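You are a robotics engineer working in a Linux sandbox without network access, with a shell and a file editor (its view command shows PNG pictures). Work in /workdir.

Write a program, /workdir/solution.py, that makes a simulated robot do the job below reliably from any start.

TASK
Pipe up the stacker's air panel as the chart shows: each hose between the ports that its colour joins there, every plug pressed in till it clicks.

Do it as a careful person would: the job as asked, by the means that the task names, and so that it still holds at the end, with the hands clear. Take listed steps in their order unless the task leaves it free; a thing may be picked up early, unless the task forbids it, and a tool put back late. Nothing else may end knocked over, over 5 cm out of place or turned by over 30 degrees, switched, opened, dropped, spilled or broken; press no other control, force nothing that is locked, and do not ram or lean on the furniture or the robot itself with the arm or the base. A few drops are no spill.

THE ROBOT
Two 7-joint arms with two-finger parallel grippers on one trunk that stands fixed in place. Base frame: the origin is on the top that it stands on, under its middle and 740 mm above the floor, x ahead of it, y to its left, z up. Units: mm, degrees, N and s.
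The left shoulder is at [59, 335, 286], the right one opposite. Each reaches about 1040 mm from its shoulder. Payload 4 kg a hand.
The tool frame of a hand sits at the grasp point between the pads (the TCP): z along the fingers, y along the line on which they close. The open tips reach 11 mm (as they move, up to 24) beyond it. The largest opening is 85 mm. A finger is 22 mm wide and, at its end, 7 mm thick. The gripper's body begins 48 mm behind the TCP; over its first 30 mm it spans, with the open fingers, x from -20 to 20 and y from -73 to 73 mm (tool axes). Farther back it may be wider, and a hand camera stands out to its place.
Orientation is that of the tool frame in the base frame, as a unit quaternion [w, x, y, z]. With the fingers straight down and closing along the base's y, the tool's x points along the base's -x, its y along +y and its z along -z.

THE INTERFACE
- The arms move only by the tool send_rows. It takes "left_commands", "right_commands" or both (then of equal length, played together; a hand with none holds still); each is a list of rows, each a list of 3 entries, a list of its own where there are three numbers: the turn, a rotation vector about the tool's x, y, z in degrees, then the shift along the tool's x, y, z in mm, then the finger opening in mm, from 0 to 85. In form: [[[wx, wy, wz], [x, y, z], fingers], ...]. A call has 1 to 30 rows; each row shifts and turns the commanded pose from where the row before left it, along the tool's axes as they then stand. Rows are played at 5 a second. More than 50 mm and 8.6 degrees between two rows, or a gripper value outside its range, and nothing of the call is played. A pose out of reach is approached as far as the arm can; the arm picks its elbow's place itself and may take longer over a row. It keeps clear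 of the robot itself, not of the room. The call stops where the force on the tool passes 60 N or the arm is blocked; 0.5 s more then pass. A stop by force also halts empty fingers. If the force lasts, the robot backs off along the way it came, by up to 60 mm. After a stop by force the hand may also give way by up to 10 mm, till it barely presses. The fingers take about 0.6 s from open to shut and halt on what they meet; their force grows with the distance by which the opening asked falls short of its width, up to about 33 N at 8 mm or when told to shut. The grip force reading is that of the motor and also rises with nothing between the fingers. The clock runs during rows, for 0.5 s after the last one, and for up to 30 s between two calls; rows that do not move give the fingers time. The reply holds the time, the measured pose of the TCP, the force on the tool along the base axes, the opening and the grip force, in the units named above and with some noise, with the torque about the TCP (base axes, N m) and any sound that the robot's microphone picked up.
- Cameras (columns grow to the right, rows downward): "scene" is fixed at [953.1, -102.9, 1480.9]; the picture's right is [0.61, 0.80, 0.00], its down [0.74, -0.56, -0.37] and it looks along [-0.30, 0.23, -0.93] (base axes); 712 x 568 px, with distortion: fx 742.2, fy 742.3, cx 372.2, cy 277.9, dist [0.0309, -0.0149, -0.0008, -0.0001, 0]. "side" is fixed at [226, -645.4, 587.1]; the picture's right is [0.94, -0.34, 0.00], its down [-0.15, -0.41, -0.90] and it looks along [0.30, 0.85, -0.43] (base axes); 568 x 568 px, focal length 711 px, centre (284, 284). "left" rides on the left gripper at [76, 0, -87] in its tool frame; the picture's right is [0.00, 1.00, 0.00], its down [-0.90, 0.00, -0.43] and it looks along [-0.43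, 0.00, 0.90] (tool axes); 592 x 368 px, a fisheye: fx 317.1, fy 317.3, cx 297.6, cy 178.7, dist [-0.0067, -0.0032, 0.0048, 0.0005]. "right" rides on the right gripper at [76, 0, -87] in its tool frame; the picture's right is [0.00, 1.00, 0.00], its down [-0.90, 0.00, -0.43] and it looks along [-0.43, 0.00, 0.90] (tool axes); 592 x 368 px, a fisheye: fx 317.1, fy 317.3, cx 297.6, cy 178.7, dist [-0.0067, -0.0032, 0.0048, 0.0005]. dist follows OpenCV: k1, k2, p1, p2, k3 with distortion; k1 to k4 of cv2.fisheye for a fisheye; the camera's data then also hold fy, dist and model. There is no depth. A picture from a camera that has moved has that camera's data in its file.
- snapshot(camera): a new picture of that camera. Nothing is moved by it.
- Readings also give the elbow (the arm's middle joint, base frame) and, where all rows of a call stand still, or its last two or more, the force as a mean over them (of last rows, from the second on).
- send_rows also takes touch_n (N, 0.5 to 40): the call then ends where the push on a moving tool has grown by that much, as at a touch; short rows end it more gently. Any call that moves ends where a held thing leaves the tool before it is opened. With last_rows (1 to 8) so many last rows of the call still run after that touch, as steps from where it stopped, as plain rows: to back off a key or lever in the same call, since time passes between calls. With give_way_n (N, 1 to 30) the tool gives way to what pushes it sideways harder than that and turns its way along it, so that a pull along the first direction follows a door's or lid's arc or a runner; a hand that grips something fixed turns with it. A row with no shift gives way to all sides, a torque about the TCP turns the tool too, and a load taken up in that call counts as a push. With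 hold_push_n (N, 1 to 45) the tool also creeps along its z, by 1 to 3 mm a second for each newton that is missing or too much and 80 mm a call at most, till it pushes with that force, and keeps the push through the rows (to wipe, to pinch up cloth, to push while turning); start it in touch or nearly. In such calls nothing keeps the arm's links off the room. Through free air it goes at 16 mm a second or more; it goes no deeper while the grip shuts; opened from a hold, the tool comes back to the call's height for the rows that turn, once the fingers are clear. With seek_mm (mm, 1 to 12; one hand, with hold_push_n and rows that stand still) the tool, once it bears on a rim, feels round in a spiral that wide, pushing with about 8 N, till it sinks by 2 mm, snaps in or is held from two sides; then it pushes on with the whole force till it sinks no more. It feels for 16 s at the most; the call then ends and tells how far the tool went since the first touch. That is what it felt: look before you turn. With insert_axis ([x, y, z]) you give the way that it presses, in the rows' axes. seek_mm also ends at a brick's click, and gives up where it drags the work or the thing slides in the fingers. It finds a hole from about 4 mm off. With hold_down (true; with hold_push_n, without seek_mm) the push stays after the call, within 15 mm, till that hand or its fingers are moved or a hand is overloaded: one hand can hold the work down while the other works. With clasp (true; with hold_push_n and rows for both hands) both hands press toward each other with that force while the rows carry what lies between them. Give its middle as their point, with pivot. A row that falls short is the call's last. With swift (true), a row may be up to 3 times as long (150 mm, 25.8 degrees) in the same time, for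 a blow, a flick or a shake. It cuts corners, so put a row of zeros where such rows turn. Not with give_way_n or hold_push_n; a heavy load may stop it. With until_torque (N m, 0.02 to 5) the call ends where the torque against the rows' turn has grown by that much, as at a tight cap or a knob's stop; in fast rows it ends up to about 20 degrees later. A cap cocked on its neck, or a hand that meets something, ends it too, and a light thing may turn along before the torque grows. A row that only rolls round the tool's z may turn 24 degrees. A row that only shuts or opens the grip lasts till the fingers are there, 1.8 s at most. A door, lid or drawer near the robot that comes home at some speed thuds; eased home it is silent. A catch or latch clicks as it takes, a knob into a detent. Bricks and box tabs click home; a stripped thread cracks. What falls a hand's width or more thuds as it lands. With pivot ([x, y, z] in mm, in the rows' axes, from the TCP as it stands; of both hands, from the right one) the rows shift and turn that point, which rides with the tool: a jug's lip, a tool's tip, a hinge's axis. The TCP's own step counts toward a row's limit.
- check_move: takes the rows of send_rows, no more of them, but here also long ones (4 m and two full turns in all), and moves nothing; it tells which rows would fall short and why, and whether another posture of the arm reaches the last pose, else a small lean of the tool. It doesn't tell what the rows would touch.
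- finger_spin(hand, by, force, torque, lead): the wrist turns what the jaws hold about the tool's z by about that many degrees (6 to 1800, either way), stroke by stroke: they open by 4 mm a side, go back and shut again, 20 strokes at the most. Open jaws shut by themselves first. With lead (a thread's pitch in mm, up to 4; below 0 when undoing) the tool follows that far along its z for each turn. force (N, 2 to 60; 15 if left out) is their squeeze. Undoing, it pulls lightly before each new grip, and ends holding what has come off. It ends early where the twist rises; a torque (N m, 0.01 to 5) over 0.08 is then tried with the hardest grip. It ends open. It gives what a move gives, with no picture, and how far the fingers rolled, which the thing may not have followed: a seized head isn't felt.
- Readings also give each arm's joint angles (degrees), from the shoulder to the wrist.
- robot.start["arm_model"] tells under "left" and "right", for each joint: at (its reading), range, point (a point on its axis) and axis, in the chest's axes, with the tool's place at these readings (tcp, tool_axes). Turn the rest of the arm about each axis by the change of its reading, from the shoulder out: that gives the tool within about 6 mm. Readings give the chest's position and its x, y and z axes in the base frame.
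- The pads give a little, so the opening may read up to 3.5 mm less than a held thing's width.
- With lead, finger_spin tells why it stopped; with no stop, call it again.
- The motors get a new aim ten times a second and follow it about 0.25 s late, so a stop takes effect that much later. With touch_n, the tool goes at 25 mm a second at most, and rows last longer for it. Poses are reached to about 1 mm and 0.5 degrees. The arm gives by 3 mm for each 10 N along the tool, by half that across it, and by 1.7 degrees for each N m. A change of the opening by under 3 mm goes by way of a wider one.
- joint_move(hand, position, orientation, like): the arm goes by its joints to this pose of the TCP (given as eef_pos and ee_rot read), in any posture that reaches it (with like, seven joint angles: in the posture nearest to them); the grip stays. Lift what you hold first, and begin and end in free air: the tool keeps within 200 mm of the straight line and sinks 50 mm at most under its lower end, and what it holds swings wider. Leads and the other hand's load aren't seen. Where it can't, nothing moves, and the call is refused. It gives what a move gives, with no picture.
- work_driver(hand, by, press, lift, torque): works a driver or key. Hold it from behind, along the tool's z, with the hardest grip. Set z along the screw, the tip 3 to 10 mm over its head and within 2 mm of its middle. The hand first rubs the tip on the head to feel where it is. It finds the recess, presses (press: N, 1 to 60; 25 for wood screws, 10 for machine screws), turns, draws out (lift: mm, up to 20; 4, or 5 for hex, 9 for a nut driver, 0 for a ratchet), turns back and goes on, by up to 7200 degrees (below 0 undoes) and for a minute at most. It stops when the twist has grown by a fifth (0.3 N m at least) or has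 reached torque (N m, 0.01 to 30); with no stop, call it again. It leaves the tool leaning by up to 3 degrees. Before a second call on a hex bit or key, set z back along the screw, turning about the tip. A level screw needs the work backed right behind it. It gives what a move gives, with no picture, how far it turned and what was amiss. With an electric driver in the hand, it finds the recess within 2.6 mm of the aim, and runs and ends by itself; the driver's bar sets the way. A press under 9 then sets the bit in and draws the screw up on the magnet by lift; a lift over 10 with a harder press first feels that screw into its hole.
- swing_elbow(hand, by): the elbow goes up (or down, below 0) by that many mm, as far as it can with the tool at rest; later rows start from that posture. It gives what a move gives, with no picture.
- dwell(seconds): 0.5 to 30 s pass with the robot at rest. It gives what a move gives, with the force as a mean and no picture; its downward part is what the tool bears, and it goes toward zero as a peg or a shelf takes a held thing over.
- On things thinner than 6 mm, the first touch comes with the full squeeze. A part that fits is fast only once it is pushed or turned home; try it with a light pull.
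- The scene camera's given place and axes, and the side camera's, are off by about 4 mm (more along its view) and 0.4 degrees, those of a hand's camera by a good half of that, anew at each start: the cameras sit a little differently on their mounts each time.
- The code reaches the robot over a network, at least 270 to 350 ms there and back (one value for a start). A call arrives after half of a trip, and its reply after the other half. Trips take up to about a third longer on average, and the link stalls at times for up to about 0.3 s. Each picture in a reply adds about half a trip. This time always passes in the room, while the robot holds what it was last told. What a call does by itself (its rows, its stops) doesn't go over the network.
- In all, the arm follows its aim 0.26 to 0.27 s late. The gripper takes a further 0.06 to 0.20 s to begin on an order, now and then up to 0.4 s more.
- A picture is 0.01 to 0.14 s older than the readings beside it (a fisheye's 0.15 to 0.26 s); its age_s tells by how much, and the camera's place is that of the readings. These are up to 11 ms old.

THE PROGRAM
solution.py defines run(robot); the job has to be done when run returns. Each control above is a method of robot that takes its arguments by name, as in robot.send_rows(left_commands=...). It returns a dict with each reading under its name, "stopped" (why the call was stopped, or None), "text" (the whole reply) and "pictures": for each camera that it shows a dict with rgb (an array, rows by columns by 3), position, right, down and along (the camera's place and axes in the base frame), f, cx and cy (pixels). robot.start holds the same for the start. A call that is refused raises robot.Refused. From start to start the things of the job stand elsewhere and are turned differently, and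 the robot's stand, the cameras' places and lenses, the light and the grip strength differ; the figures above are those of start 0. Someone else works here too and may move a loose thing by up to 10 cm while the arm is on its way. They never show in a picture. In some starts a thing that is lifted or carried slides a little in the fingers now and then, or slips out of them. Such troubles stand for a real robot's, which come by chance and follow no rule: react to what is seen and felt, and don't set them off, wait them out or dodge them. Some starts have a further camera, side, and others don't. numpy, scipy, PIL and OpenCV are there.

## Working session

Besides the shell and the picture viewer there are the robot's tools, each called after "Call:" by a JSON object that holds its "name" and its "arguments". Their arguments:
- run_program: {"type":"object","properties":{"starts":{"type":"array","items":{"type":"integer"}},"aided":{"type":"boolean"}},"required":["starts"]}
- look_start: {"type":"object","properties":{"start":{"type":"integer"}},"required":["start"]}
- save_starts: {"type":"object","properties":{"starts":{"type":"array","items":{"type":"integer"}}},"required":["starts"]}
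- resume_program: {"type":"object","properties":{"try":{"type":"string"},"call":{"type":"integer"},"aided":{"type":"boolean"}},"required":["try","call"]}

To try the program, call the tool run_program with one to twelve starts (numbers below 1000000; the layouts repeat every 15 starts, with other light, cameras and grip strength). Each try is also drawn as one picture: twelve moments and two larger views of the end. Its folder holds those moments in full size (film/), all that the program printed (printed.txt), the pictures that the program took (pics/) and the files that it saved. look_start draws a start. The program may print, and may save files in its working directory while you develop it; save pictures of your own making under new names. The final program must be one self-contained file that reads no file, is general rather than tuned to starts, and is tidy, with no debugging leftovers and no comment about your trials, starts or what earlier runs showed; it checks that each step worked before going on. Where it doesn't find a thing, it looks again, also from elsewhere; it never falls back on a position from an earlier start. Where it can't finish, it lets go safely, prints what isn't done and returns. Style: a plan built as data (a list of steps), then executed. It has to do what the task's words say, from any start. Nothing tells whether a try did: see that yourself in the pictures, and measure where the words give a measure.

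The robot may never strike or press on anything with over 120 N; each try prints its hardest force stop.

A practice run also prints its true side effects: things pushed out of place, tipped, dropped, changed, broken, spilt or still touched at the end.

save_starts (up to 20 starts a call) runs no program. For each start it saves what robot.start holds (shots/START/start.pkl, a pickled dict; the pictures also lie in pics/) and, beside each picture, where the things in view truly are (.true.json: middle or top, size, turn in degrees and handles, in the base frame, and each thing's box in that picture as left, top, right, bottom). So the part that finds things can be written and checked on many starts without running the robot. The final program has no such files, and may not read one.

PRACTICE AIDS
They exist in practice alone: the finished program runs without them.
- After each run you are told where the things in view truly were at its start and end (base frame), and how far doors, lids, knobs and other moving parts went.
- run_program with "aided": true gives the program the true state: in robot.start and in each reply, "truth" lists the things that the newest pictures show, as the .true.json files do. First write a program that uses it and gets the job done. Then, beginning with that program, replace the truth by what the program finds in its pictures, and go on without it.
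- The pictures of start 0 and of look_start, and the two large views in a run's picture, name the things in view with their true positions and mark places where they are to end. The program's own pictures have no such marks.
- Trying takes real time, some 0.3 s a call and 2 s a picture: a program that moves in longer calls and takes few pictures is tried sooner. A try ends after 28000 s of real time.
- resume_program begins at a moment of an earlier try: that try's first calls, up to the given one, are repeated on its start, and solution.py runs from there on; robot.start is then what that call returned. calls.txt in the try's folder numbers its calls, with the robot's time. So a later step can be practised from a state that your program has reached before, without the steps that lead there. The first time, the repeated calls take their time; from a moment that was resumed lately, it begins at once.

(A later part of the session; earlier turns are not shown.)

```bash
cd /workdir/dev; cat src/40_view.py src/48_outline.py src/50_plugs.py
```

```text
# ---------------------------------------------------------------- pictures

class Mount:
    """What is learnt about one camera: how it really sits, and the colour it gives the bench."""

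    def __init__(self, spread):
        self.spread = np.array(spread, float)
        self.tints = []
        self.learn(np.zeros(6))

    def learn(self, error):
        self.error, self.correction = error, small_pose(error)


class View:
    """One picture with the geometry of its camera."""

    def __init__(self, picture, mount, tool=None, opening=None):
        self.mount, self.tool, self.opening = mount, tool, opening
        u, _, v = np.linalg.svd(np.array([picture["right"], picture["down"], picture["along"]], float).T)
        self.given = Pose(np.array(picture["position"], float), u @ v)
        self.f = np.array([picture["f"], picture.get("fy", picture["f"])], float)
        self.centre = np.array([picture["cx"], picture["cy"]], float)
        self.k = np.array(picture.get("dist", np.zeros(5)), float)
        self.fisheye = picture.get("model") == "fisheye"
        rgb = np.asarray(picture["rgb"], np.float32)
        self.rgb = rgb / self._bench_colour(rgb)
        self.layers = {}
        self.free = self._past_fingers()

    def _bench_colour(self, rgb):
        pixels = rgb[::3, ::3].reshape(-1, 3) + 1
        grey = pixels.mean(1)
        pale = np.ptp(pixels, axis=1) < 0.4 * grey
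        low, high = np.percentile(grey[pale], (60, 95))
        colour = np.median(pixels[pale & (grey >= low) & (grey <= high)], 0)
        self.mount.tints.append(colour / colour.mean())
        return (np.median(self.mount.tints, 0) * colour.mean()).astype(np.float32)

    def _past_fingers(self):
        """One where the picture shows the room, zero where it shows the hand that carries the camera."""
        free = np.ones(self.rgb.shape[:2], np.float32)
        if self.tool is not None:
            h, tip = self.opening / 2, finger_reach(self.opening)
            parts = ([(11, h, tip), (11, h + 8, tip), (11, h, tip - 38), (11, h + 15, tip - 38), (11, h + 12, tip - 14)],
                     [(20, h + 2, tip - 40), (14, h + 38, tip - 48), (14, h / 2 + 56, -84), (20, 6, -84)],
                     [(30, 0, -70), (30, 30, -70), (30, 0, -80), (30, 30, -80)])
            for corners, side in itertools.product(parts, (1, -1)):
                points = self.tool.points([(x * s, y * side, z) for x, y, z in corners for s in (1, -1)])
                cv2.fillConvexPoly(free, cv2.convexHull(self.project(points).round().astype(np.int32)), 0)
        return free

    @property
    def pose(self):
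        return self.given * self.mount.correction

    def _distort(self, n):
        k, x, y = self.k, n[..., :1], n[..., 1:]
        r2 = x * x + y * y
        if self.fisheye:
            return n * (1 + r2 * (k[0] + r2 * (k[1] + r2 * (k[2] + r2 * k[3]))))
        skew = np.concatenate([2 * k[2] * x * y + k[3] * (r2 + 2 * x * x), k[2] * (r2 + 2 * y * y) + 2 * k[3] * x * y], -1)
        return n * (1 + r2 * (k[0] + r2 * (k[1] + r2 * k[4]))) + skew

    def project(self, points, pose=None):
        c = (pose or self.pose).local(points)
        if self.fisheye:
            r = np.hypot(c[..., :1], c[..., 1:2]) + 1e-9
            n = c[..., :2] / r * np.minimum(np.arctan2(r, c[..., 2:]), 1.6)
        else:
            n = np.clip(c[..., :2] / np.maximum(c[..., 2:], 1), -1.5, 1.5)
        return self._distort(n) * self.f + self.centre

    def rays(self, pixels):
        seen = (np.asarray(pixels, float) - self.centre) / self.f
        n = seen.copy()
        for _ in range(6):
            n += seen - self._distort(n)
        r = norm(n)[..., None] + 1e-9
        c = np.concatenate([n * np.sin(r) / r, np.cos(r)] if self.fisheye else [n, np.ones_like(r)], -1)
        return unit(c) @ self.pose.R.T

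    def on_level(self, pixels, z):
        """Where these pixels' rays meet the level z."""
        rays, eye = self.rays(pixels), self.pose.p
        return eye + rays * (z - eye[2]) / np.minimum(rays[..., 2:], -1e-3)

    def shows(self, points):
        return self.sample(self.free, points) > 0.99

    def sample(self, layer, points):
        """The layer's values at the places where these points show."""
        return values_at(layer, self.project(points))

    def pixel_size(self, points):
        """How many mm a pixel spans at these points."""
        return norm(points - self.given.p) / self.f[0]

    def layer(self, colour):
        """How much each pixel looks like this colour, from 0 to 1."""
        if colour not in self.layers:
            self.layers[colour] = likeness(self.rgb, colour) * self.free
        return self.layers[colour]


def values_at(layer, pixels, blend=cv2.INTER_LINEAR):
    """A layer's values at these pixels; zero outside the picture."""
    flat = pixels.astype(np.float32).reshape(-1, 2)
    values = cv2.remap(layer, np.resize(flat, (-(-len(flat) // 1024), 1024, 2)), None, blend)
    return values.reshape((-1,) + layer.shape[2:])[:len(flat)].reshape(pixels.shape[:-1] + layer.shape[2:])


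def likeness(rgb, colour):
    """For colours given as shares of the bench's colour."""
    r, g, b = np.moveaxis(rgb, -1, 0)
    top = rgb.max(-1) + 0.06
    if colour == "blue":
        return ramp((b - np.maximum(r, g)) / top, 0.10, 0.40)
    if colour == "green":
        return ramp((g - r) / top, 0.12, 0.42) * ramp((g - b) / top, 0.0, 0.10)
    if colour == "red":
        return ramp((r - np.maximum(g, b)) / top, 0.15, 0.55) * ramp((g - b) / top, 0.22, 0.12)
    if colour == "black":
        return ramp(np.log(top), -0.1, -2.1) * ramp(np.ptp(rgb, axis=-1) / top, 0.45, 0.25)
    golden = ramp((np.minimum(r, g) - b) / top, 0.12, 0.52)
    if colour == "yellow":
        return golden * ramp(g / (r + 0.01), 0.76, 0.86)
    return golden * ramp(g / (r + 0.01), 0.50, 0.62)


def contrast(colour, inside, outside):
    """How well two likenesses fit a thing of this colour against something else; a shadow is half black."""
    if colour == "black":
        return ramp(inside, 0.15, 0.35) * np.clip(5 * (inside - outside), -1, 1)
    return inside - outside


def blobs(layer, smallest, largest):
    """The middles of the patches in a layer whose area in pixels lies between these."""
    _, _, stats, middles = cv2.connectedComponentsWithStats((layer > 0.5).astype(np.uint8))
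    area = stats[1:, cv2.CC_STAT_AREA]
    return middles[1:][(area >= smallest) & (area <= largest)]


def peaks(layer, radius, least, most=60):
    """The pixels, strongest first, at which a layer shows a round patch of about this radius."""
    patch = cv2.GaussianBlur(layer, (0, 0), 0.6 * radius) - cv2.GaussianBlur(layer, (0, 0), 1.5 * radius)
    size = 2 * int(np.ceil(radius)) + 1
    rows, cols = np.nonzero((patch >= cv2.dilate(patch, np.ones((size, size), np.uint8))) & (patch > least))
    return np.stack([cols, rows], -1)[np.argsort(-patch[rows, cols])[:most]].astype(float)


# ---------------------------------------------------------------- measuring a plug by the outline of its sleeve

SIDE_POINTS = grid([-1.0, 1.0], np.linspace(-10.5, 10.5, 8))             # side, place along the sleeve
END_POINTS = grid([-1.0, 1.0], np.radians([-60, -49, -38, 38, 49, 60]))  # end, angle round its rim
RIM_RADIUS, RIM_HALF = 7.85, 12.75                                       # a sleeve's size as its rounded edges show it
EDGE_NOISE, VIEW_SHIFT, VIEW_BLOOM = 0.3, 0.7, 0.2                       # pixels, mm, pixels


def outline(view, middles, axes, nudge=0.0):
    """The pixels of points on the outlines of sleeves; nudge slides the points along the outline."""
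    middles, axes = middles[..., None, :], axes[..., None, :]
    eye = view.pose.p - middles
    height = dot(eye, axes)[..., None]
    near, share = unit(eye - height * axes), RIM_RADIUS / np.maximum(norm(eye - height * axes)[..., None], 9)
    across = np.cross(axes, near)
    side, along = (v[:, None] for v in SIDE_POINTS)
    sides = (along + nudge) * axes + RIM_RADIUS * (side * np.sqrt(1 - share ** 2) * across + share * near)
    end, angle = END_POINTS[0][:, None], END_POINTS[1][:, None] + nudge / RIM_RADIUS
    bulge = np.where(end * height > RIM_HALF, -1, 1)
    ends = end * RIM_HALF * axes + RIM_RADIUS * (np.sin(angle) * across + bulge * np.cos(angle) * near)
    return view.project(middles + np.concatenate([sides, ends], -2))


def find_edges(view, colour, middle, axis, reach):
    """Seeks the sleeve's edge across its outline: the pixels, the normals, which are found and which are in sight."""
    pixels = outline(view, middle, axis)
    normals = unit(outline(view, middle, axis, 0.3) - pixels)[:, ::-1] * [1, -1]
    normals *= np.sign(dot(normals, pixels - view.project(middle)))[:, None]
    t = np.arange(-reach - 3, reach + 3.01, 0.25)
    lines = pixels[:, None] + t[:, None] * normals[:, None]
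    rgb, like = values_at(view.rgb, lines, cv2.INTER_CUBIC), values_at(view.layer(colour), lines)
    slope = norm(np.roll(rgb, 2, 1) - np.roll(rgb, -2, 1))
    leaves = contrast(colour, np.roll(like, 7, 1), np.roll(like, -7, 1))
    best = (slope / (rgb.max(-1) + 0.3) * leaves.clip(0) * np.exp(-0.5 * (t / reach) ** 2) * (np.abs(t) <= reach)).argmax(1)
    rows = np.arange(len(best))
    weight = (slope - 0.5 * slope[rows, best, None]).clip(1e-9) * (np.abs(t - t[best, None]) < 1.6)
    offset = weight @ t / weight.sum(1)
    free = values_at(view.free, lines)
    in_sight = free[:, np.abs(t) <= 3].min(1) > 0.99
    return pixels + offset[:, None] * normals, normals, in_sight & (leaves[rows, best] > 0.25), in_sight


def measure(views, plug, level=None):
    """Fits a plug to its edges in the pictures, as lying flat with its middle at a level if one is given.

    Each picture may be a little shifted and blurred on its own.
    """
    base = frame(plug.axis, UP if plug.lying else [1, 0, 0])
    x = np.zeros(5 + 3 * len(views))
    spread = np.array([30, 30, 30, 40, 40] + [VIEW_SHIFT, VIEW_SHIFT, VIEW_BLOOM] * len(views))
    steps = np.vstack([np.zeros(len(x)), 0.02 * np.eye(len(x))])

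    def unpack(x):
        own = x[..., 5:].reshape(x.shape[:-1] + (-1, 3))
        middle = plug.middle + x[..., :3]
        axis = unit(np.insert(np.radians(x[..., 3:5]), 2, 1.0, -1) @ base.T)
        return middle, axis, [(middle + own[..., i, :2] @ view.pose.R[:, :2].T, own[..., i, 2:]) for i, view in enumerate(views)]

    for reach in (6.0, 4.0, 2.5, 2.0):
        _, axis, seen = unpack(x)
        edges = [find_edges(view, plug.colour, place, axis, reach) for view, (place, _) in zip(views, seen)]
        found = np.concatenate([edge[2] for edge in edges])
        for _ in range(4):
            middle, axis, seen = unpack(x + steps)
            misses = np.hstack([dot(outline(view, place, axis) - pixels, normals) + bloom
                                for view, (place, bloom), (pixels, normals, _, _) in zip(views, seen, edges)]) / EDGE_NOISE
            beliefs = (x + steps) / spread
            if level is not None:
                beliefs = np.column_stack([beliefs, (middle[:, 2] - level) / 0.6, np.degrees(axis[:, 2]) / 1.0])
            trust = found / np.sqrt(1 + (misses[0] / reach) ** 2)
            terms = np.hstack([misses * trust, beliefs])
            J = (terms[1:] - terms[0]) / 0.02
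            x = x - np.linalg.solve(J @ J.T + 0.02 * np.eye(len(x)), J @ terms[0])
    in_sight = np.array([edge[3] for edge in edges])
    errors = np.where(found, np.abs(misses[0]), 99).reshape(in_sight.shape)
    middle, axis, seen = unpack(x)
    fit = Plug(plug.colour, middle, axis, views=list(views), flat=level is not None)
    fit.misfit = (4 * np.log1p((np.minimum(errors, 5) / 2) ** 2) * in_sight).sum() + (beliefs[0] ** 2).sum()
    agreement = ((errors < 3) & in_sight).sum(1) / np.maximum(in_sight.sum(1), 14)
    matches = agreement * [plug_match(view, plug.colour, place[None], axis[None])[0] * (0.4 + 0.6 * trail(view, fit))
                           for view, (place, _) in zip(views, seen)]
    fit.match = matches.max() + 0.25 * np.sort([0, *matches])[-2]
    fit.agreed = agreement.min() > 0.5 and matches.min() > 0.2
    return fit


# ---------------------------------------------------------------- finding the plugs

def plug_match(view, colour, middles, axes):
    """How well plugs at these places explain a picture, up to about 1; what is hidden counts for nothing."""
    sight = unit(middles - view.pose.p)
    facing = dot(sight, axes)[:, None, None]
    side = unit(np.cross(axes, sight))[:, None]
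    depth = np.cross(axes[:, None], side)
    ahead = np.cross(sight[:, None], side)
    step = np.maximum(1.3, 1.1 * view.pixel_size(middles))[:, None, None]

    # Six parts of four pairs of points each, one point on the plug's colour and one off it: the sleeve's
    # two sides, its two ends where nipple and ferrule leave them free, the hose, and the sleeve's middle.
    across, along = (v[:, None] for v in grid([-1.0, 1.0], [-9.5, -3.0, 3.0, 9.5]))
    outline, outward = [along * axes[:, None] + SLEEVE_RADIUS * across * side], [across * side]
    end, across = (v[:, None] for v in grid([-1.0, 1.0], [-0.78, -0.65, 0.65, 0.78]))
    bulge = end * np.sqrt(1 - across ** 2) * np.sign(facing)
    outline.append(end * SLEEVE_HALF * axes[:, None] + SLEEVE_RADIUS * (across * side + bulge * depth))
    outward.append(end * ahead)
    outline, outward = np.concatenate(outline, 1), np.concatenate(outward, 1)
    along, across = (v[:, None] for v in grid([-28.0, -35.0], [-1.0, 1.0]))
    hose, flank = along * axes[:, None], across * (HOSE_RADIUS + 2.5 + step) * side
    core = np.array([[-8.0], [-3.0], [3.0], [8.0]]) * axes[:, None]
    front = np.array([[21.0], [25.0], [29.0], [33.0]]) * axes[:, None]
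    inside = np.concatenate([outline - step * outward, hose, core], 1)
    outside = np.concatenate([outline + step * outward, hose + flank, front], 1)
    values = view.sample(view.layer(colour) + 2 * view.free, middles[:, None] + np.stack([inside, outside]))
    seen = (values.min(0) >= 1.999).reshape(-1, 6, 4)
    parts = (contrast(colour, *(values - 2)).reshape(-1, 6, 4) * seen).sum(-1) / 4
    share = seen.mean(-1)
    worst = np.where(share > 0.4, parts / np.maximum(share, 0.4), 1).min(-1)
    return 0.65 * parts.mean(-1) + 0.35 * worst * share.mean(-1)


def trail(view, plug):
    """How clearly a picture shows a hose that leaves the plug, from 0 to 1; what is hidden counts for half."""
    root, back = view.project(plug.at(np.array([-23.0, -24.0]))) @ [1, 1j]
    size = view.pixel_size(plug.middle)
    stretch = np.clip(abs(back - root) * size, 0.6, 1.0) / size
    lean, bend = (v[:, None] for v in grid(np.radians(np.arange(-24, 25, 8)), np.radians(np.arange(-10, 11, 2))))
    course = np.exp(1j * (np.angle(back - root) + lean + bend * np.arange(12)))
    flank = 1j * course * ((HOSE_RADIUS + 3) / size + 1)
    points = root + 5 * stretch * np.cumsum(course, 1) + np.array([0, 1, -1])[:, None, None] * flank
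    values = values_at(view.layer(plug.colour) + 2 * view.free, np.stack([points.real, points.imag], -1)) - 2
    ridge = contrast(plug.colour, values[0], values[1:].max(0)).clip(0, 0.7) / 0.7
    return np.where(values.min(0) > -0.001, ridge, 0.5).mean(1).max()


def polish(view, plug, level=None):
    """The plug near this one that matches a picture best; lying flat at a level if one is given."""
    R = frame(plug.axis, UP if plug.lying else [1, 0, 0])
    spread = [3, 3, 1e-6, 1e-6, 8] if level else [5, 5, 5, 14, 14]

    def unpack(x):
        return plug.middle + x[..., :3], unit(np.insert(np.radians(x[..., 3:]), 2, 1.0, -1) @ R.T)

    x, match = anneal(lambda x: plug_match(view, plug.colour, *unpack(x)), np.zeros(5), spread, 8, 72)
    return Plug(plug.colour, *unpack(x), match)


def distinct(plugs, view, gap=11.0):
    """The best matching plugs first, without those that show in the same place as a better one."""
    kept = []
    for plug in sorted(plugs, key=lambda p: -p.match):
        sight = plug.middle - view.pose.p
        if all(norm(np.cross(sight, unit(other.middle - view.pose.p))) > gap for other in kept):
            kept.append(plug)
    return kept


def likeliest(view, colour, middles, axes, most):
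    """Those of these plugs that a picture bears out best."""
    match = plug_match(view, colour, middles, axes)
    plugs = distinct([Plug(colour, middles[i], axes[i], match[i]) for i in np.argsort(-match)[:600]], view)[:5 * most]
    return sorted(plugs, key=lambda plug: -plug.match - 0.6 * trail(view, plug))[:most]


def spot_lying(view, colour, allowed, most=3):
    """The plugs that seem to lie flat on the bench in a picture, at allowed places."""
    size = abs(view.pose.p[2]) / view.f[0] * 1.15
    middles = view.on_level(peaks(view.layer(colour), SLEEVE_RADIUS / size, 0.06, 150), SLEEVE_RADIUS)
    middles = middles[allowed(middles)]
    if not len(middles):
        return []
    index, yaw, along = grid(np.arange(len(middles)), np.arange(0, 360, 15), [-4, 0, 4])
    plugs = likeliest(view, colour, middles[index] + along[:, None] * heading(yaw), heading(yaw), most)
    return [polish(view, plug, SLEEVE_RADIUS) for plug in plugs]


def spot_anywhere(view, colour, allowed, most=3):
    """The plugs, at any height and slope, that a picture seems to show at allowed places."""
    pixels = np.concatenate([peaks(view.layer(colour), radius, 0.06, 40) for radius in (7, 11, 17)])
    middles = (view.pose.p + np.geomspace(95, 460, 13)[:, None, None] * view.rays(pixels)).reshape(-1, 3)
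    middles = middles[allowed(middles)]
    if not len(middles):
        return []
    slopes = [(0, 1), (18, 6), (42, 10), (66, 14), (90, 20), (118, 12), (150, 6)]
    axes = np.concatenate([heading(np.arange(n) * 360 / n) * np.sin(np.radians(s)) - UP * np.cos(np.radians(s))
                           for s, n in slopes])
    i, j = grid(np.arange(len(middles)), np.arange(len(axes)))
    return [polish(view, plug) for plug in likeliest(view, colour, middles[i], axes[j], most)]


def spot(view, colour, room, allowed):
    """The plugs that a hand's picture shows at allowed places, measured, the clearest first."""
    guesses = spot_lying(view, colour, allowed) + spot_anywhere(view, colour, allowed)
    plugs = [settle([view], plug, room) for plug in guesses if plug.match > 0.35]
    return distinct([plug for plug in plugs if allowed(plug.middle[None])[0]], view)


def settle(views, plug, room):
    """Measures a plug; as lying flat on the bench or the plate unless the pictures tell otherwise."""
    eye = views[-1].pose.p
    sight = unit(plug.middle - eye)
    best = measure(views, plug)
    if len(views) == 1:
        mirrored = Plug(plug.colour, best.middle, best.axis - 2 * (best.axis @ sight) * sight)
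        best = min(best, measure(views, mirrored), key=lambda fit: fit.misfit + 25 * fit.axis[2] ** 2 * (1 - fit.axis[2] ** 2))
    if best.middle[2] < 35 and sight[2] < -0.2:
        level = SLEEVE_RADIUS + min(room.ground(best.middle), PANEL_BLOCKS[0, 4])
        middle = best.middle + (len(views) == 1) * sight * (level - best.middle[2]) / sight[2]
        flat = measure(views, Plug(plug.colour, middle, unit(best.axis - sight * best.axis[2] / sight[2])), level)
        if flat.misfit < best.misfit + 18:
            return flat
    return best


def follow_up(view, known, fresh, room):
    """A known plug measured anew with one more picture, in which these plugs were spotted; None if it isn't there."""
    sight = view.pose.p - known.middle
    views = [old for old in known.views if angle_between(old.pose.p - known.middle, sight) > 15][-2:] + [view]
    starts = [known] + [plug for plug in fresh if norm(plug.middle - known.middle) < 25]
    fits = [fit for fit in (settle(views, start, room) for start in starts) if fit.agreed]
    if not fits and certain(known) and any(norm(np.cross(plug.middle - known.middle, unit(sight))) < 4 for plug in starts[1:]):
        return replace(known, views=views)
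    return min(fits, key=lambda fit: fit.misfit, default=None)


def certain(plug):
    """Whether a plug is known well enough to reach for it: seen lying flat, or from two sides."""
    sights = np.array([view.pose.p - plug.middle for view in plug.views]).reshape(-1, 3)
    spread = angle_between(sights[:, None], sights).max(initial=0)
    return plug.match > 0.62 and (spread > 28 or plug.flat and norm(sights).min() < 330)


def fit_sway(views, hose):
    """Bends the model of a hose between its two plugs to where the pictures show it."""
    layers = [cv2.GaussianBlur(view.layer(hose.colour), (0, 0), 1.5)
              - cv2.GaussianBlur(view.layer(hose.colour), (0, 0), 3.0 / view.pixel_size(hose.plugs[0].middle) + 4)
              for view in views]

    def score(x):
        curves = hose_curves(*hose.plugs, x.reshape(-1, 2, 3))
        match = [view.sample(layer, curves).clip(0, 0.3).mean(-1) for view, layer in zip(views, layers)]
        return np.mean(match, 0) / 0.3 - 0.05 * (x ** 2).mean(-1) / 50 ** 2

    hose.sway = anneal(score, np.zeros(6), [45, 45, 5] * 2, 10, 240)[0].reshape(2, 3)
```

```bash
cd /workdir/dev; cat log.py; cat t11.py; cat t10.py | head -60; cat t36.py; ls /workdir/runs | tail -20
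```

```text
# ---- dev logging
import pickle, time, sys, traceback
np.set_printoptions(precision=1, suppress=True, linewidth=250)
_F=open('log.txt','w'); _print=print; _T0=time.time()
def L(*a): _print(*a,file=_F,flush=True)
def print(*a): _print(f'#{_S["n"]}',*a,flush=True); L('!!',*a)
_S={'n':0,'cpu':0,'col':None,'job':None}
_call=Rig.call; _move=Rig.move
def _c(self,control,**k):
    t=time.time(); cpu=time.process_time()-_S['cpu']
    try:
        r=_call(self,control,**k)
    except Refusal as e:
        h=k.get('hand','left'); L(f"   refused {str(e)[:20]} from {self.joints(h).round().astype(int)} to {np.round(k.get('like',[0])).astype(int)} w{self.width(h)} p{self.pose(h).p} -> {np.array(k.get('position',0))}"); raise
    finally:
        _S['n']+=1; _S['cpu']=time.process_time()
    h=k.get('hand') or ('left' if 'left_commands' in k else 'right')
    n=self.now; ex=' '.join(f'{a[:5]}={b}' for a,b in k.items() if a in('touch_n','hold_push_n','seek_mm'))
    like=' dq %.0f'%np.abs(np.array(k['like'])-self.joints(h)).max() if 'like' in k else ' rows %d'%len(k.get(h+'_commands',[]))
    L(f"   #{_S['n']} t={n['time']:.0f} cpu {cpu:.0f} real {time.time()-t:.0f} {h[0]}{like} {ex} p{self.pose(h).p} q{self.joints(h).round().astype(int)} F{self.force(h)} w{self.width(h)} {n.get('heard','')} {[v for a,v in n.items() if 'first touch' in a] or ''} {(r or '').split(': ',1)[-1][:70]}")
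    for l in n['text'].split('\n'):
        if not l.startswith(('left_','right_','chest','time','heard','stopped')) and 'joints allow' not in l and 'first touch' not in l: L('      txt',l[:150])
    return r
def _m(self,hand,*goals,**k):
    r=_move(self,hand,*goals,**k); T=self.pose(hand)
    if norm(T.p-goals[-1].p)>1.5: L(f"      miss {T.p-goals[-1].p} {norm(turn_of(T.R.T@goals[-1].R)):.1f}deg")
    return r
def _true(T,col): return [t for t in T or [] if t['name']==f'{col} hose plug']
def _l(self,camera):
    cpu=time.process_time()-_S['cpu']
    r=self.robot.snapshot(camera=camera); _S['n']+=1; _S['cpu']=time.process_time()
    picture=r['pictures'][camera]
    hand = (self.pose(camera), self.width(camera)) if camera in HANDS else ()
    v=View(picture, self.mounts[camera], *hand); v.n=_S['n']; v.truth=r.get('truth')
    who='<'.join(sys._getframe(i).f_code.co_name for i in (2,3,4) )
    P=dict(picture); P['rgb']=cv2.imencode('.png',picture['rgb'])[1]
    j=_S['job']; hold=j and j.holding and j.work or None
    state=j and dict(panel=j.room.panel and (j.room.panel.p,j.room.panel.R),chart=j.room.chart and (j.room.chart.p,j.room.chart.R),
        hoses={c:[(p.middle,p.axis,p.match,p.port) for p in h.plugs] for c,h in j.room.hoses.items()},grip=hold and (hold.grip.p,hold.grip.R),col=_S['col'])
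    with open('log.pkl','ab') as f: pickle.dump(dict(n=_S['n'],cam=camera,who=who,pic=P,now={k:x for k,x in self.now.items() if k not in('pictures','arm_model','text','truth')},truth=r.get('truth'),err=self.mounts[camera].error.copy(),state=state),f)
    tp=_true(v.truth,_S['col'])
    L(f"   #{_S['n']} look {camera} ({who}) cpu {cpu:.0f} true",[(t['centre'],t['yaw'],t['tilt']) for t in tp])
    if hold and tp:
        f=self.pose(hold.hand)*hold.grip.inverse(); t=min(tp,key=lambda t:norm(t['centre']-f.p))
        L(f"      in-hand err (n,y,a) {f.local(t['centre'])-[0,0,1.5]} tilt believed {angle_between(f.R[:,2],-UP):.0f} true {t['tilt']}")
    return v
Rig.call=_c; Rig.look=_l; Rig.move=_m
def _P(p): return f"{p.middle} ax{(p.axis*100).round().astype(int)} m{p.match:.2f} v{len(p.views)}{'f' if p.flat else ''}"
def _wrap(cls,name,before=None,after=None):
    f=getattr(cls,name)
    def g(self,*a,**k):
        if before: before(self,*a)
        r=f(self,*a,**k)
        if after: after(self,r,*a)
        return r
    setattr(cls,name,g)
def _opt(tag):
    def g(self,o,*a):
        if o is None: L(tag,None); return
        yaw=bearing(self.room.panel.R[:,0]); tilt=90-angle_between(o.grip.R[:,2],UP)
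        L(f"{tag} {o.plug.colour} {o.hand} cost {o.cost:.1f} tilt {tilt:.0f} plug {self.room.panel.local(o.plug.middle)} x-from {wrap(bearing(o.start.R[:,0])-yaw):.0f}",
          f"-> {o.port} from {wrap(bearing(o.end.R[:,0])-yaw):.0f} bend {o.bend} top {max(w.p[2] for w in o.way):.0f}" if o.port else f"grip {o.grip.p} -> {self.room.panel.local(o.end.p)} dir {wrap(bearing(o.end.R[:,2])-yaw):.0f}")
    return g
def _ref(self,r,hose,*a):
    tp=_true(self.views[-1].truth,hose.colour); out=[]
    for p in r:
        t=min(tp,key=lambda t:norm(t['centre']-p.middle),default=None)
        out.append(_P(p)+('' if t is None else f" err{p.at(1.5)-t['centre']} tilt {min(angle_between(p.axis,UP),angle_between(p.axis,-UP)):.0f}/{t['tilt']}"))
    L('   refresh',' | '.join(out))
_wrap(Job,'__init__',after=lambda s,r,*a:_S.update(job=s))
_wrap(Job,'fit',before=lambda s,c:(_S.update(col=c),L('== fit',c)))
_wrap(Scout,'refresh',after=_ref)
_wrap(Scout,'survey_ports',after=lambda s,r:L('survey',s.room.panel.p,bearing(s.room.panel.R[:,0]),s.rig.mounts[s.hand].error,[len(x[1]) for x in s.survey.sightings]))
_wrap(Scout,'find_hoses',after=lambda s,r:L('hoses',*[f"\n  {c} {[_P(p) for p in h.plugs]}" for c,h in s.room.hoses.items()]))
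_wrap(Planner,'order',after=lambda s,r,*a:L('order',r))
for _n in('first_plug','second_plug','staging','shifting'): _wrap(Planner,_n,after=_opt(_n))
_wrap(Pilot,'route',after=lambda s,r,h,a,b,*x:L(f'      route cost {r[0]:.1f} direct time {np.abs(a-b).max()/19:.1f} stops {len(r[1])-2}') if r[0]>np.abs(a-b).max()/19+8 else 0)
def _hang(self,p,col,held):
    t=[t for t in _true(self.views[-1].truth,col) if norm(t['centre']-held)>20]
    L('   hanging',p and _P(p),t and f"true rel {t[0]['centre']-held} az {bearing(t[0]['centre']-held):.0f}",p and f"seen az {bearing(p.middle-held):.0f}")
_wrap(Scout,'hanging',after=_hang)
_wrap(Planner,'turn_to_land',after=lambda s,r,w:L(f"   turn {r} {w.port} from {wrap(bearing(w.end.R[:,0])-bearing(s.room.panel.R[:,0])):.0f} bend {w.bend:.0f} finish {at_angles(w.prospects[w.port][1],bearing(w.end.R[:,0])+w.bend):.1f}"))
_wrap(Job,'push_home',before=lambda s,k:L(f"   seat tool z {(s.work.end*s.work.grip).p}"))
_run=run
def run(robot):
    try: _run(robot)
    finally:
        j=_S['job']
        pickle.dump(dict(ports={p:j.room.port(p) for p in PORTS},sway={c:h.sway for c,h in j.room.hoses.items()}),open('end.pkl','wb'))
        _print(f"real {time.time()-_T0:.0f} s, cpu {time.process_time():.0f} s")
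from t10 import *
def clear(pl,o):
    t=(o.start*o.grip); e=o.end*o.grip; c=pl.room.cloud(o.plug.colour)
    f=lambda t:min(99,c.clearance(Pose.joined([t.backed(b) for b in (0,35,70)]+[t.shifted(z*UP) for z in (45,90,145,205)])).min())
    return f"({f(t):.0f},{f(e):.0f})"
for s in map(int,sys.argv[1:]):
    f,rig,room,pilot,pl,ch=setup(s); t0=time.time()
    known = [room.panel.points([(x, y, 0) for x in PANEL_BLOCKS[0, :2] for y in PANEL_BLOCKS[0, 2:4]]),room.chart.points([[-CHART_HALF_WIDTH, 0, 0], [CHART_HALF_WIDTH, 0, 0]])]
    room.claim(np.concatenate(known + [hose.curve() for hose in room.hoses.values()]))
    yaw=bearing(room.panel.R[:,0]); pilot.park('right'); pilot.park('left')
    def show(o):
        if o is None: return 'None'
        tilt=90-angle_between(o.grip.R[:,2],UP)
        return f"{o.hand[0]} {o.cost:.0f} t{tilt:.0f} "+((f"" if o.prospects else f"{wrap(bearing(o.start.R[:,0])-yaw):.0f}>")+f"{o.port}@{wrap(bearing(o.end.R[:,0])-yaw):.0f}"+(f" land {wrap(bearing(o.end.R[:,0])+o.bend-yaw):.0f}" if o.prospects else f" top {max(w.p[2] for w in o.way):.0f}")+' '+clear(pl,o) if o.port else f"stage{room.panel.local(o.end.p)[:2].round()}")
    order=pl.order(); print('start',s,'%.0fs'%(time.time()-t0))
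    for col in order:
        hose=room.hoses[col]; o=pl.first_plug(hose,True); out=[]
        for _ in range(3):
          if o is None:
            o=pl.staging(hose); out.append(show(o))
            if o is not None:
                moved=Pose(o.end.p*[1,1,0]+8*UP,frame(o.end.R[:,2]*[1,1,0],UP))*o.plug.frames(0).inverse(); hose.plugs=[Plug(col,moved.points(p.middle),moved.R@p.axis,1.) for p in hose.plugs]
                o=pl.first_plug(hose,_<1)
        out.append(show(o))
        if o is not None:
            hose.plugs=pl.hanging(room.seated(col,o.port),bearing(o.end.R[:,0])+o.bend).plugs; hose.plugs[1].match=1
            out.append(show(pl.second_plug(hose,True)))
        print('  ',col,' | '.join(out))
        room.hoses[col]=Hose(col,[room.seated(col,p) for p in JO[col]],JO[col])
    print('   %.0fs'%(time.time()-t0))
from fake import *
JO={'blue':['AIR','P'],'green':['A','OUT'],'yellow':['B','IN'],'red':['C','DOWN'],'black':['D','UP']}
def setup(s):
    f=Fake(s); rig=Rig(f); room=Room(); pilot=Pilot(rig,room); v=rig.look('scene'); room.panel=find_panel(v)
    T=truth(s); T2=sum([truth(s,c) for c in ('left','right')],[])
    ch=[t for t in T+T2 if t['name']=='hose chart']
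    pc=room.panel.points(PANEL_MIDDLE)
    offs=[]
    for col in COLOURS:
        for t in T:
            if t['name']==col+' hose plug':
                a=heading(t['yaw']+90.); c=np.array(t['centre']); a=a*np.sign(a@(pc-c))
                room.hoses[col].plugs.append(Plug(col,c-1.5*a,a,1.))
        for p in spot_lying(v,col,room.may_hold_plug,3):
            q=min(room.hoses[col].plugs,key=lambda q:norm(q.middle-p.middle))
            if p.match>.7: offs.append(q.middle-p.middle)
    room.panel.p[:2]+=np.median(offs,0)[:2]
    if ch: t=ch[0]; room.chart=level_pose(*(np.array(t['centre'])-95*heading(t['yaw']+90.))[:2],t['yaw'])
    else: room.chart=room.panel*level_pose(50,270,0)
    for c in JO: room.hoses[c].ports=JO[c]
    return f,rig,room,pilot,Planner(rig,room,pilot),bool(ch)
if __name__=='__main__':
  for s in map(int,sys.argv[1:]):
    f,rig,room,pilot,pl,ch=setup(s); t0=time.time()
    order=pl.order(); print('start',s,'yaw %.0f'%bearing(room.panel.R[:,0]),'chart',room.panel.local(room.chart.p)[:2].round(),ch,order,'%.0fs'%(time.time()-t0))
    for col in order:
        pilot.take_stock(); ports=JO[col]; cl=[room.cloud(col)]
        tables={a:pl.port_costs(col,a,b,cl) for a,b in (ports,ports[::-1])}
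        sc=pl.seating_costs(ports,tables,[1]); pk,chs=pl.pick_costs(room.hoses[col])
        tot=sc+np.minimum(pk,STAGING_COST)[...,None]; i=np.unravel_index(tot.argmin(),tot.shape)
        yaw=bearing(room.panel.R[:,0]); first=tables[ports[i[0]]][0].sum(0)[i[2:]]
        print(f"   {col:6} {ports[i[0]]:4} side {i[1]} {HANDS[i[2]]:5} tilt {TILTS[i[3]]:.0f} from {wrap(ROLLS[i[4]]-yaw):4.0f} land {wrap(ROLLS[i[4]]-yaw+(-90,90)[i[1]]):4.0f} total {tot.min():.1f} pick {pk[i[1:4]]:.1f} first {first:.1f} best2 {tables[ports[1-i[0]]][2].sum(0).min():.1f}")
        room.hoses[col]=Hose(col,[room.seated(col,p) for p in ports])
from t10 import *
s=int(sys.argv[1]); f,rig,room,pilot,pl,ch=setup(s); yaw=bearing(room.panel.R[:,0]); pilot.park('right'); pilot.park('left')
def clear(pl,o):
    t=(o.start*o.grip); e=o.end*o.grip; c=pl.room.cloud(o.plug.colour)
    f=lambda t:min(99,c.clearance(Pose.joined([t.backed(b) for b in (0,35,70)]+[t.shifted(z*UP) for z in (45,90,145,205)])).min())
    return f"({f(t):.0f},{f(e):.0f})"
for spec in sys.argv[2:]:
  col,oth,port,ls=spec.split(':'); oth=[c for c in JO if c[:3] in oth.split(',')]
  for c in JO: room.hoses[c]=Hose(c,[room.seated(c,p) for p in JO[c]] if c in oth else [],JO[c])
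  hose=room.hoses[col]; out=[]
  for l in map(int,ls.split(',')):
    hose.plugs=pl.hanging(room.seated(col,port),yaw+l).plugs; hose.plugs[1].match=1
    o=pl.second_plug(hose,False)
    out.append(f"{l}: "+('None' if o is None else f"c{o.cost:.0f} t{90-angle_between(o.grip.R[:,2],UP):.0f} {wrap(bearing(o.start.R[:,0])-yaw):.0f}>{wrap(bearing(o.end.R[:,0])-yaw):.0f} top{max(w.p[2] for w in o.way):.0f} {clear(pl,o)}"))
  print(s,col,port,' | '.join(out),flush=True)
008_start13
008_start6
008_start9
009_start0
009_start6
009_start9
010_start9
011_start0
012_start16
012_start17
012_start18
012_start19
012_start20
012_start22
012_start23
012_start25
012_start26
012_start27
012_start28
012_start29
```

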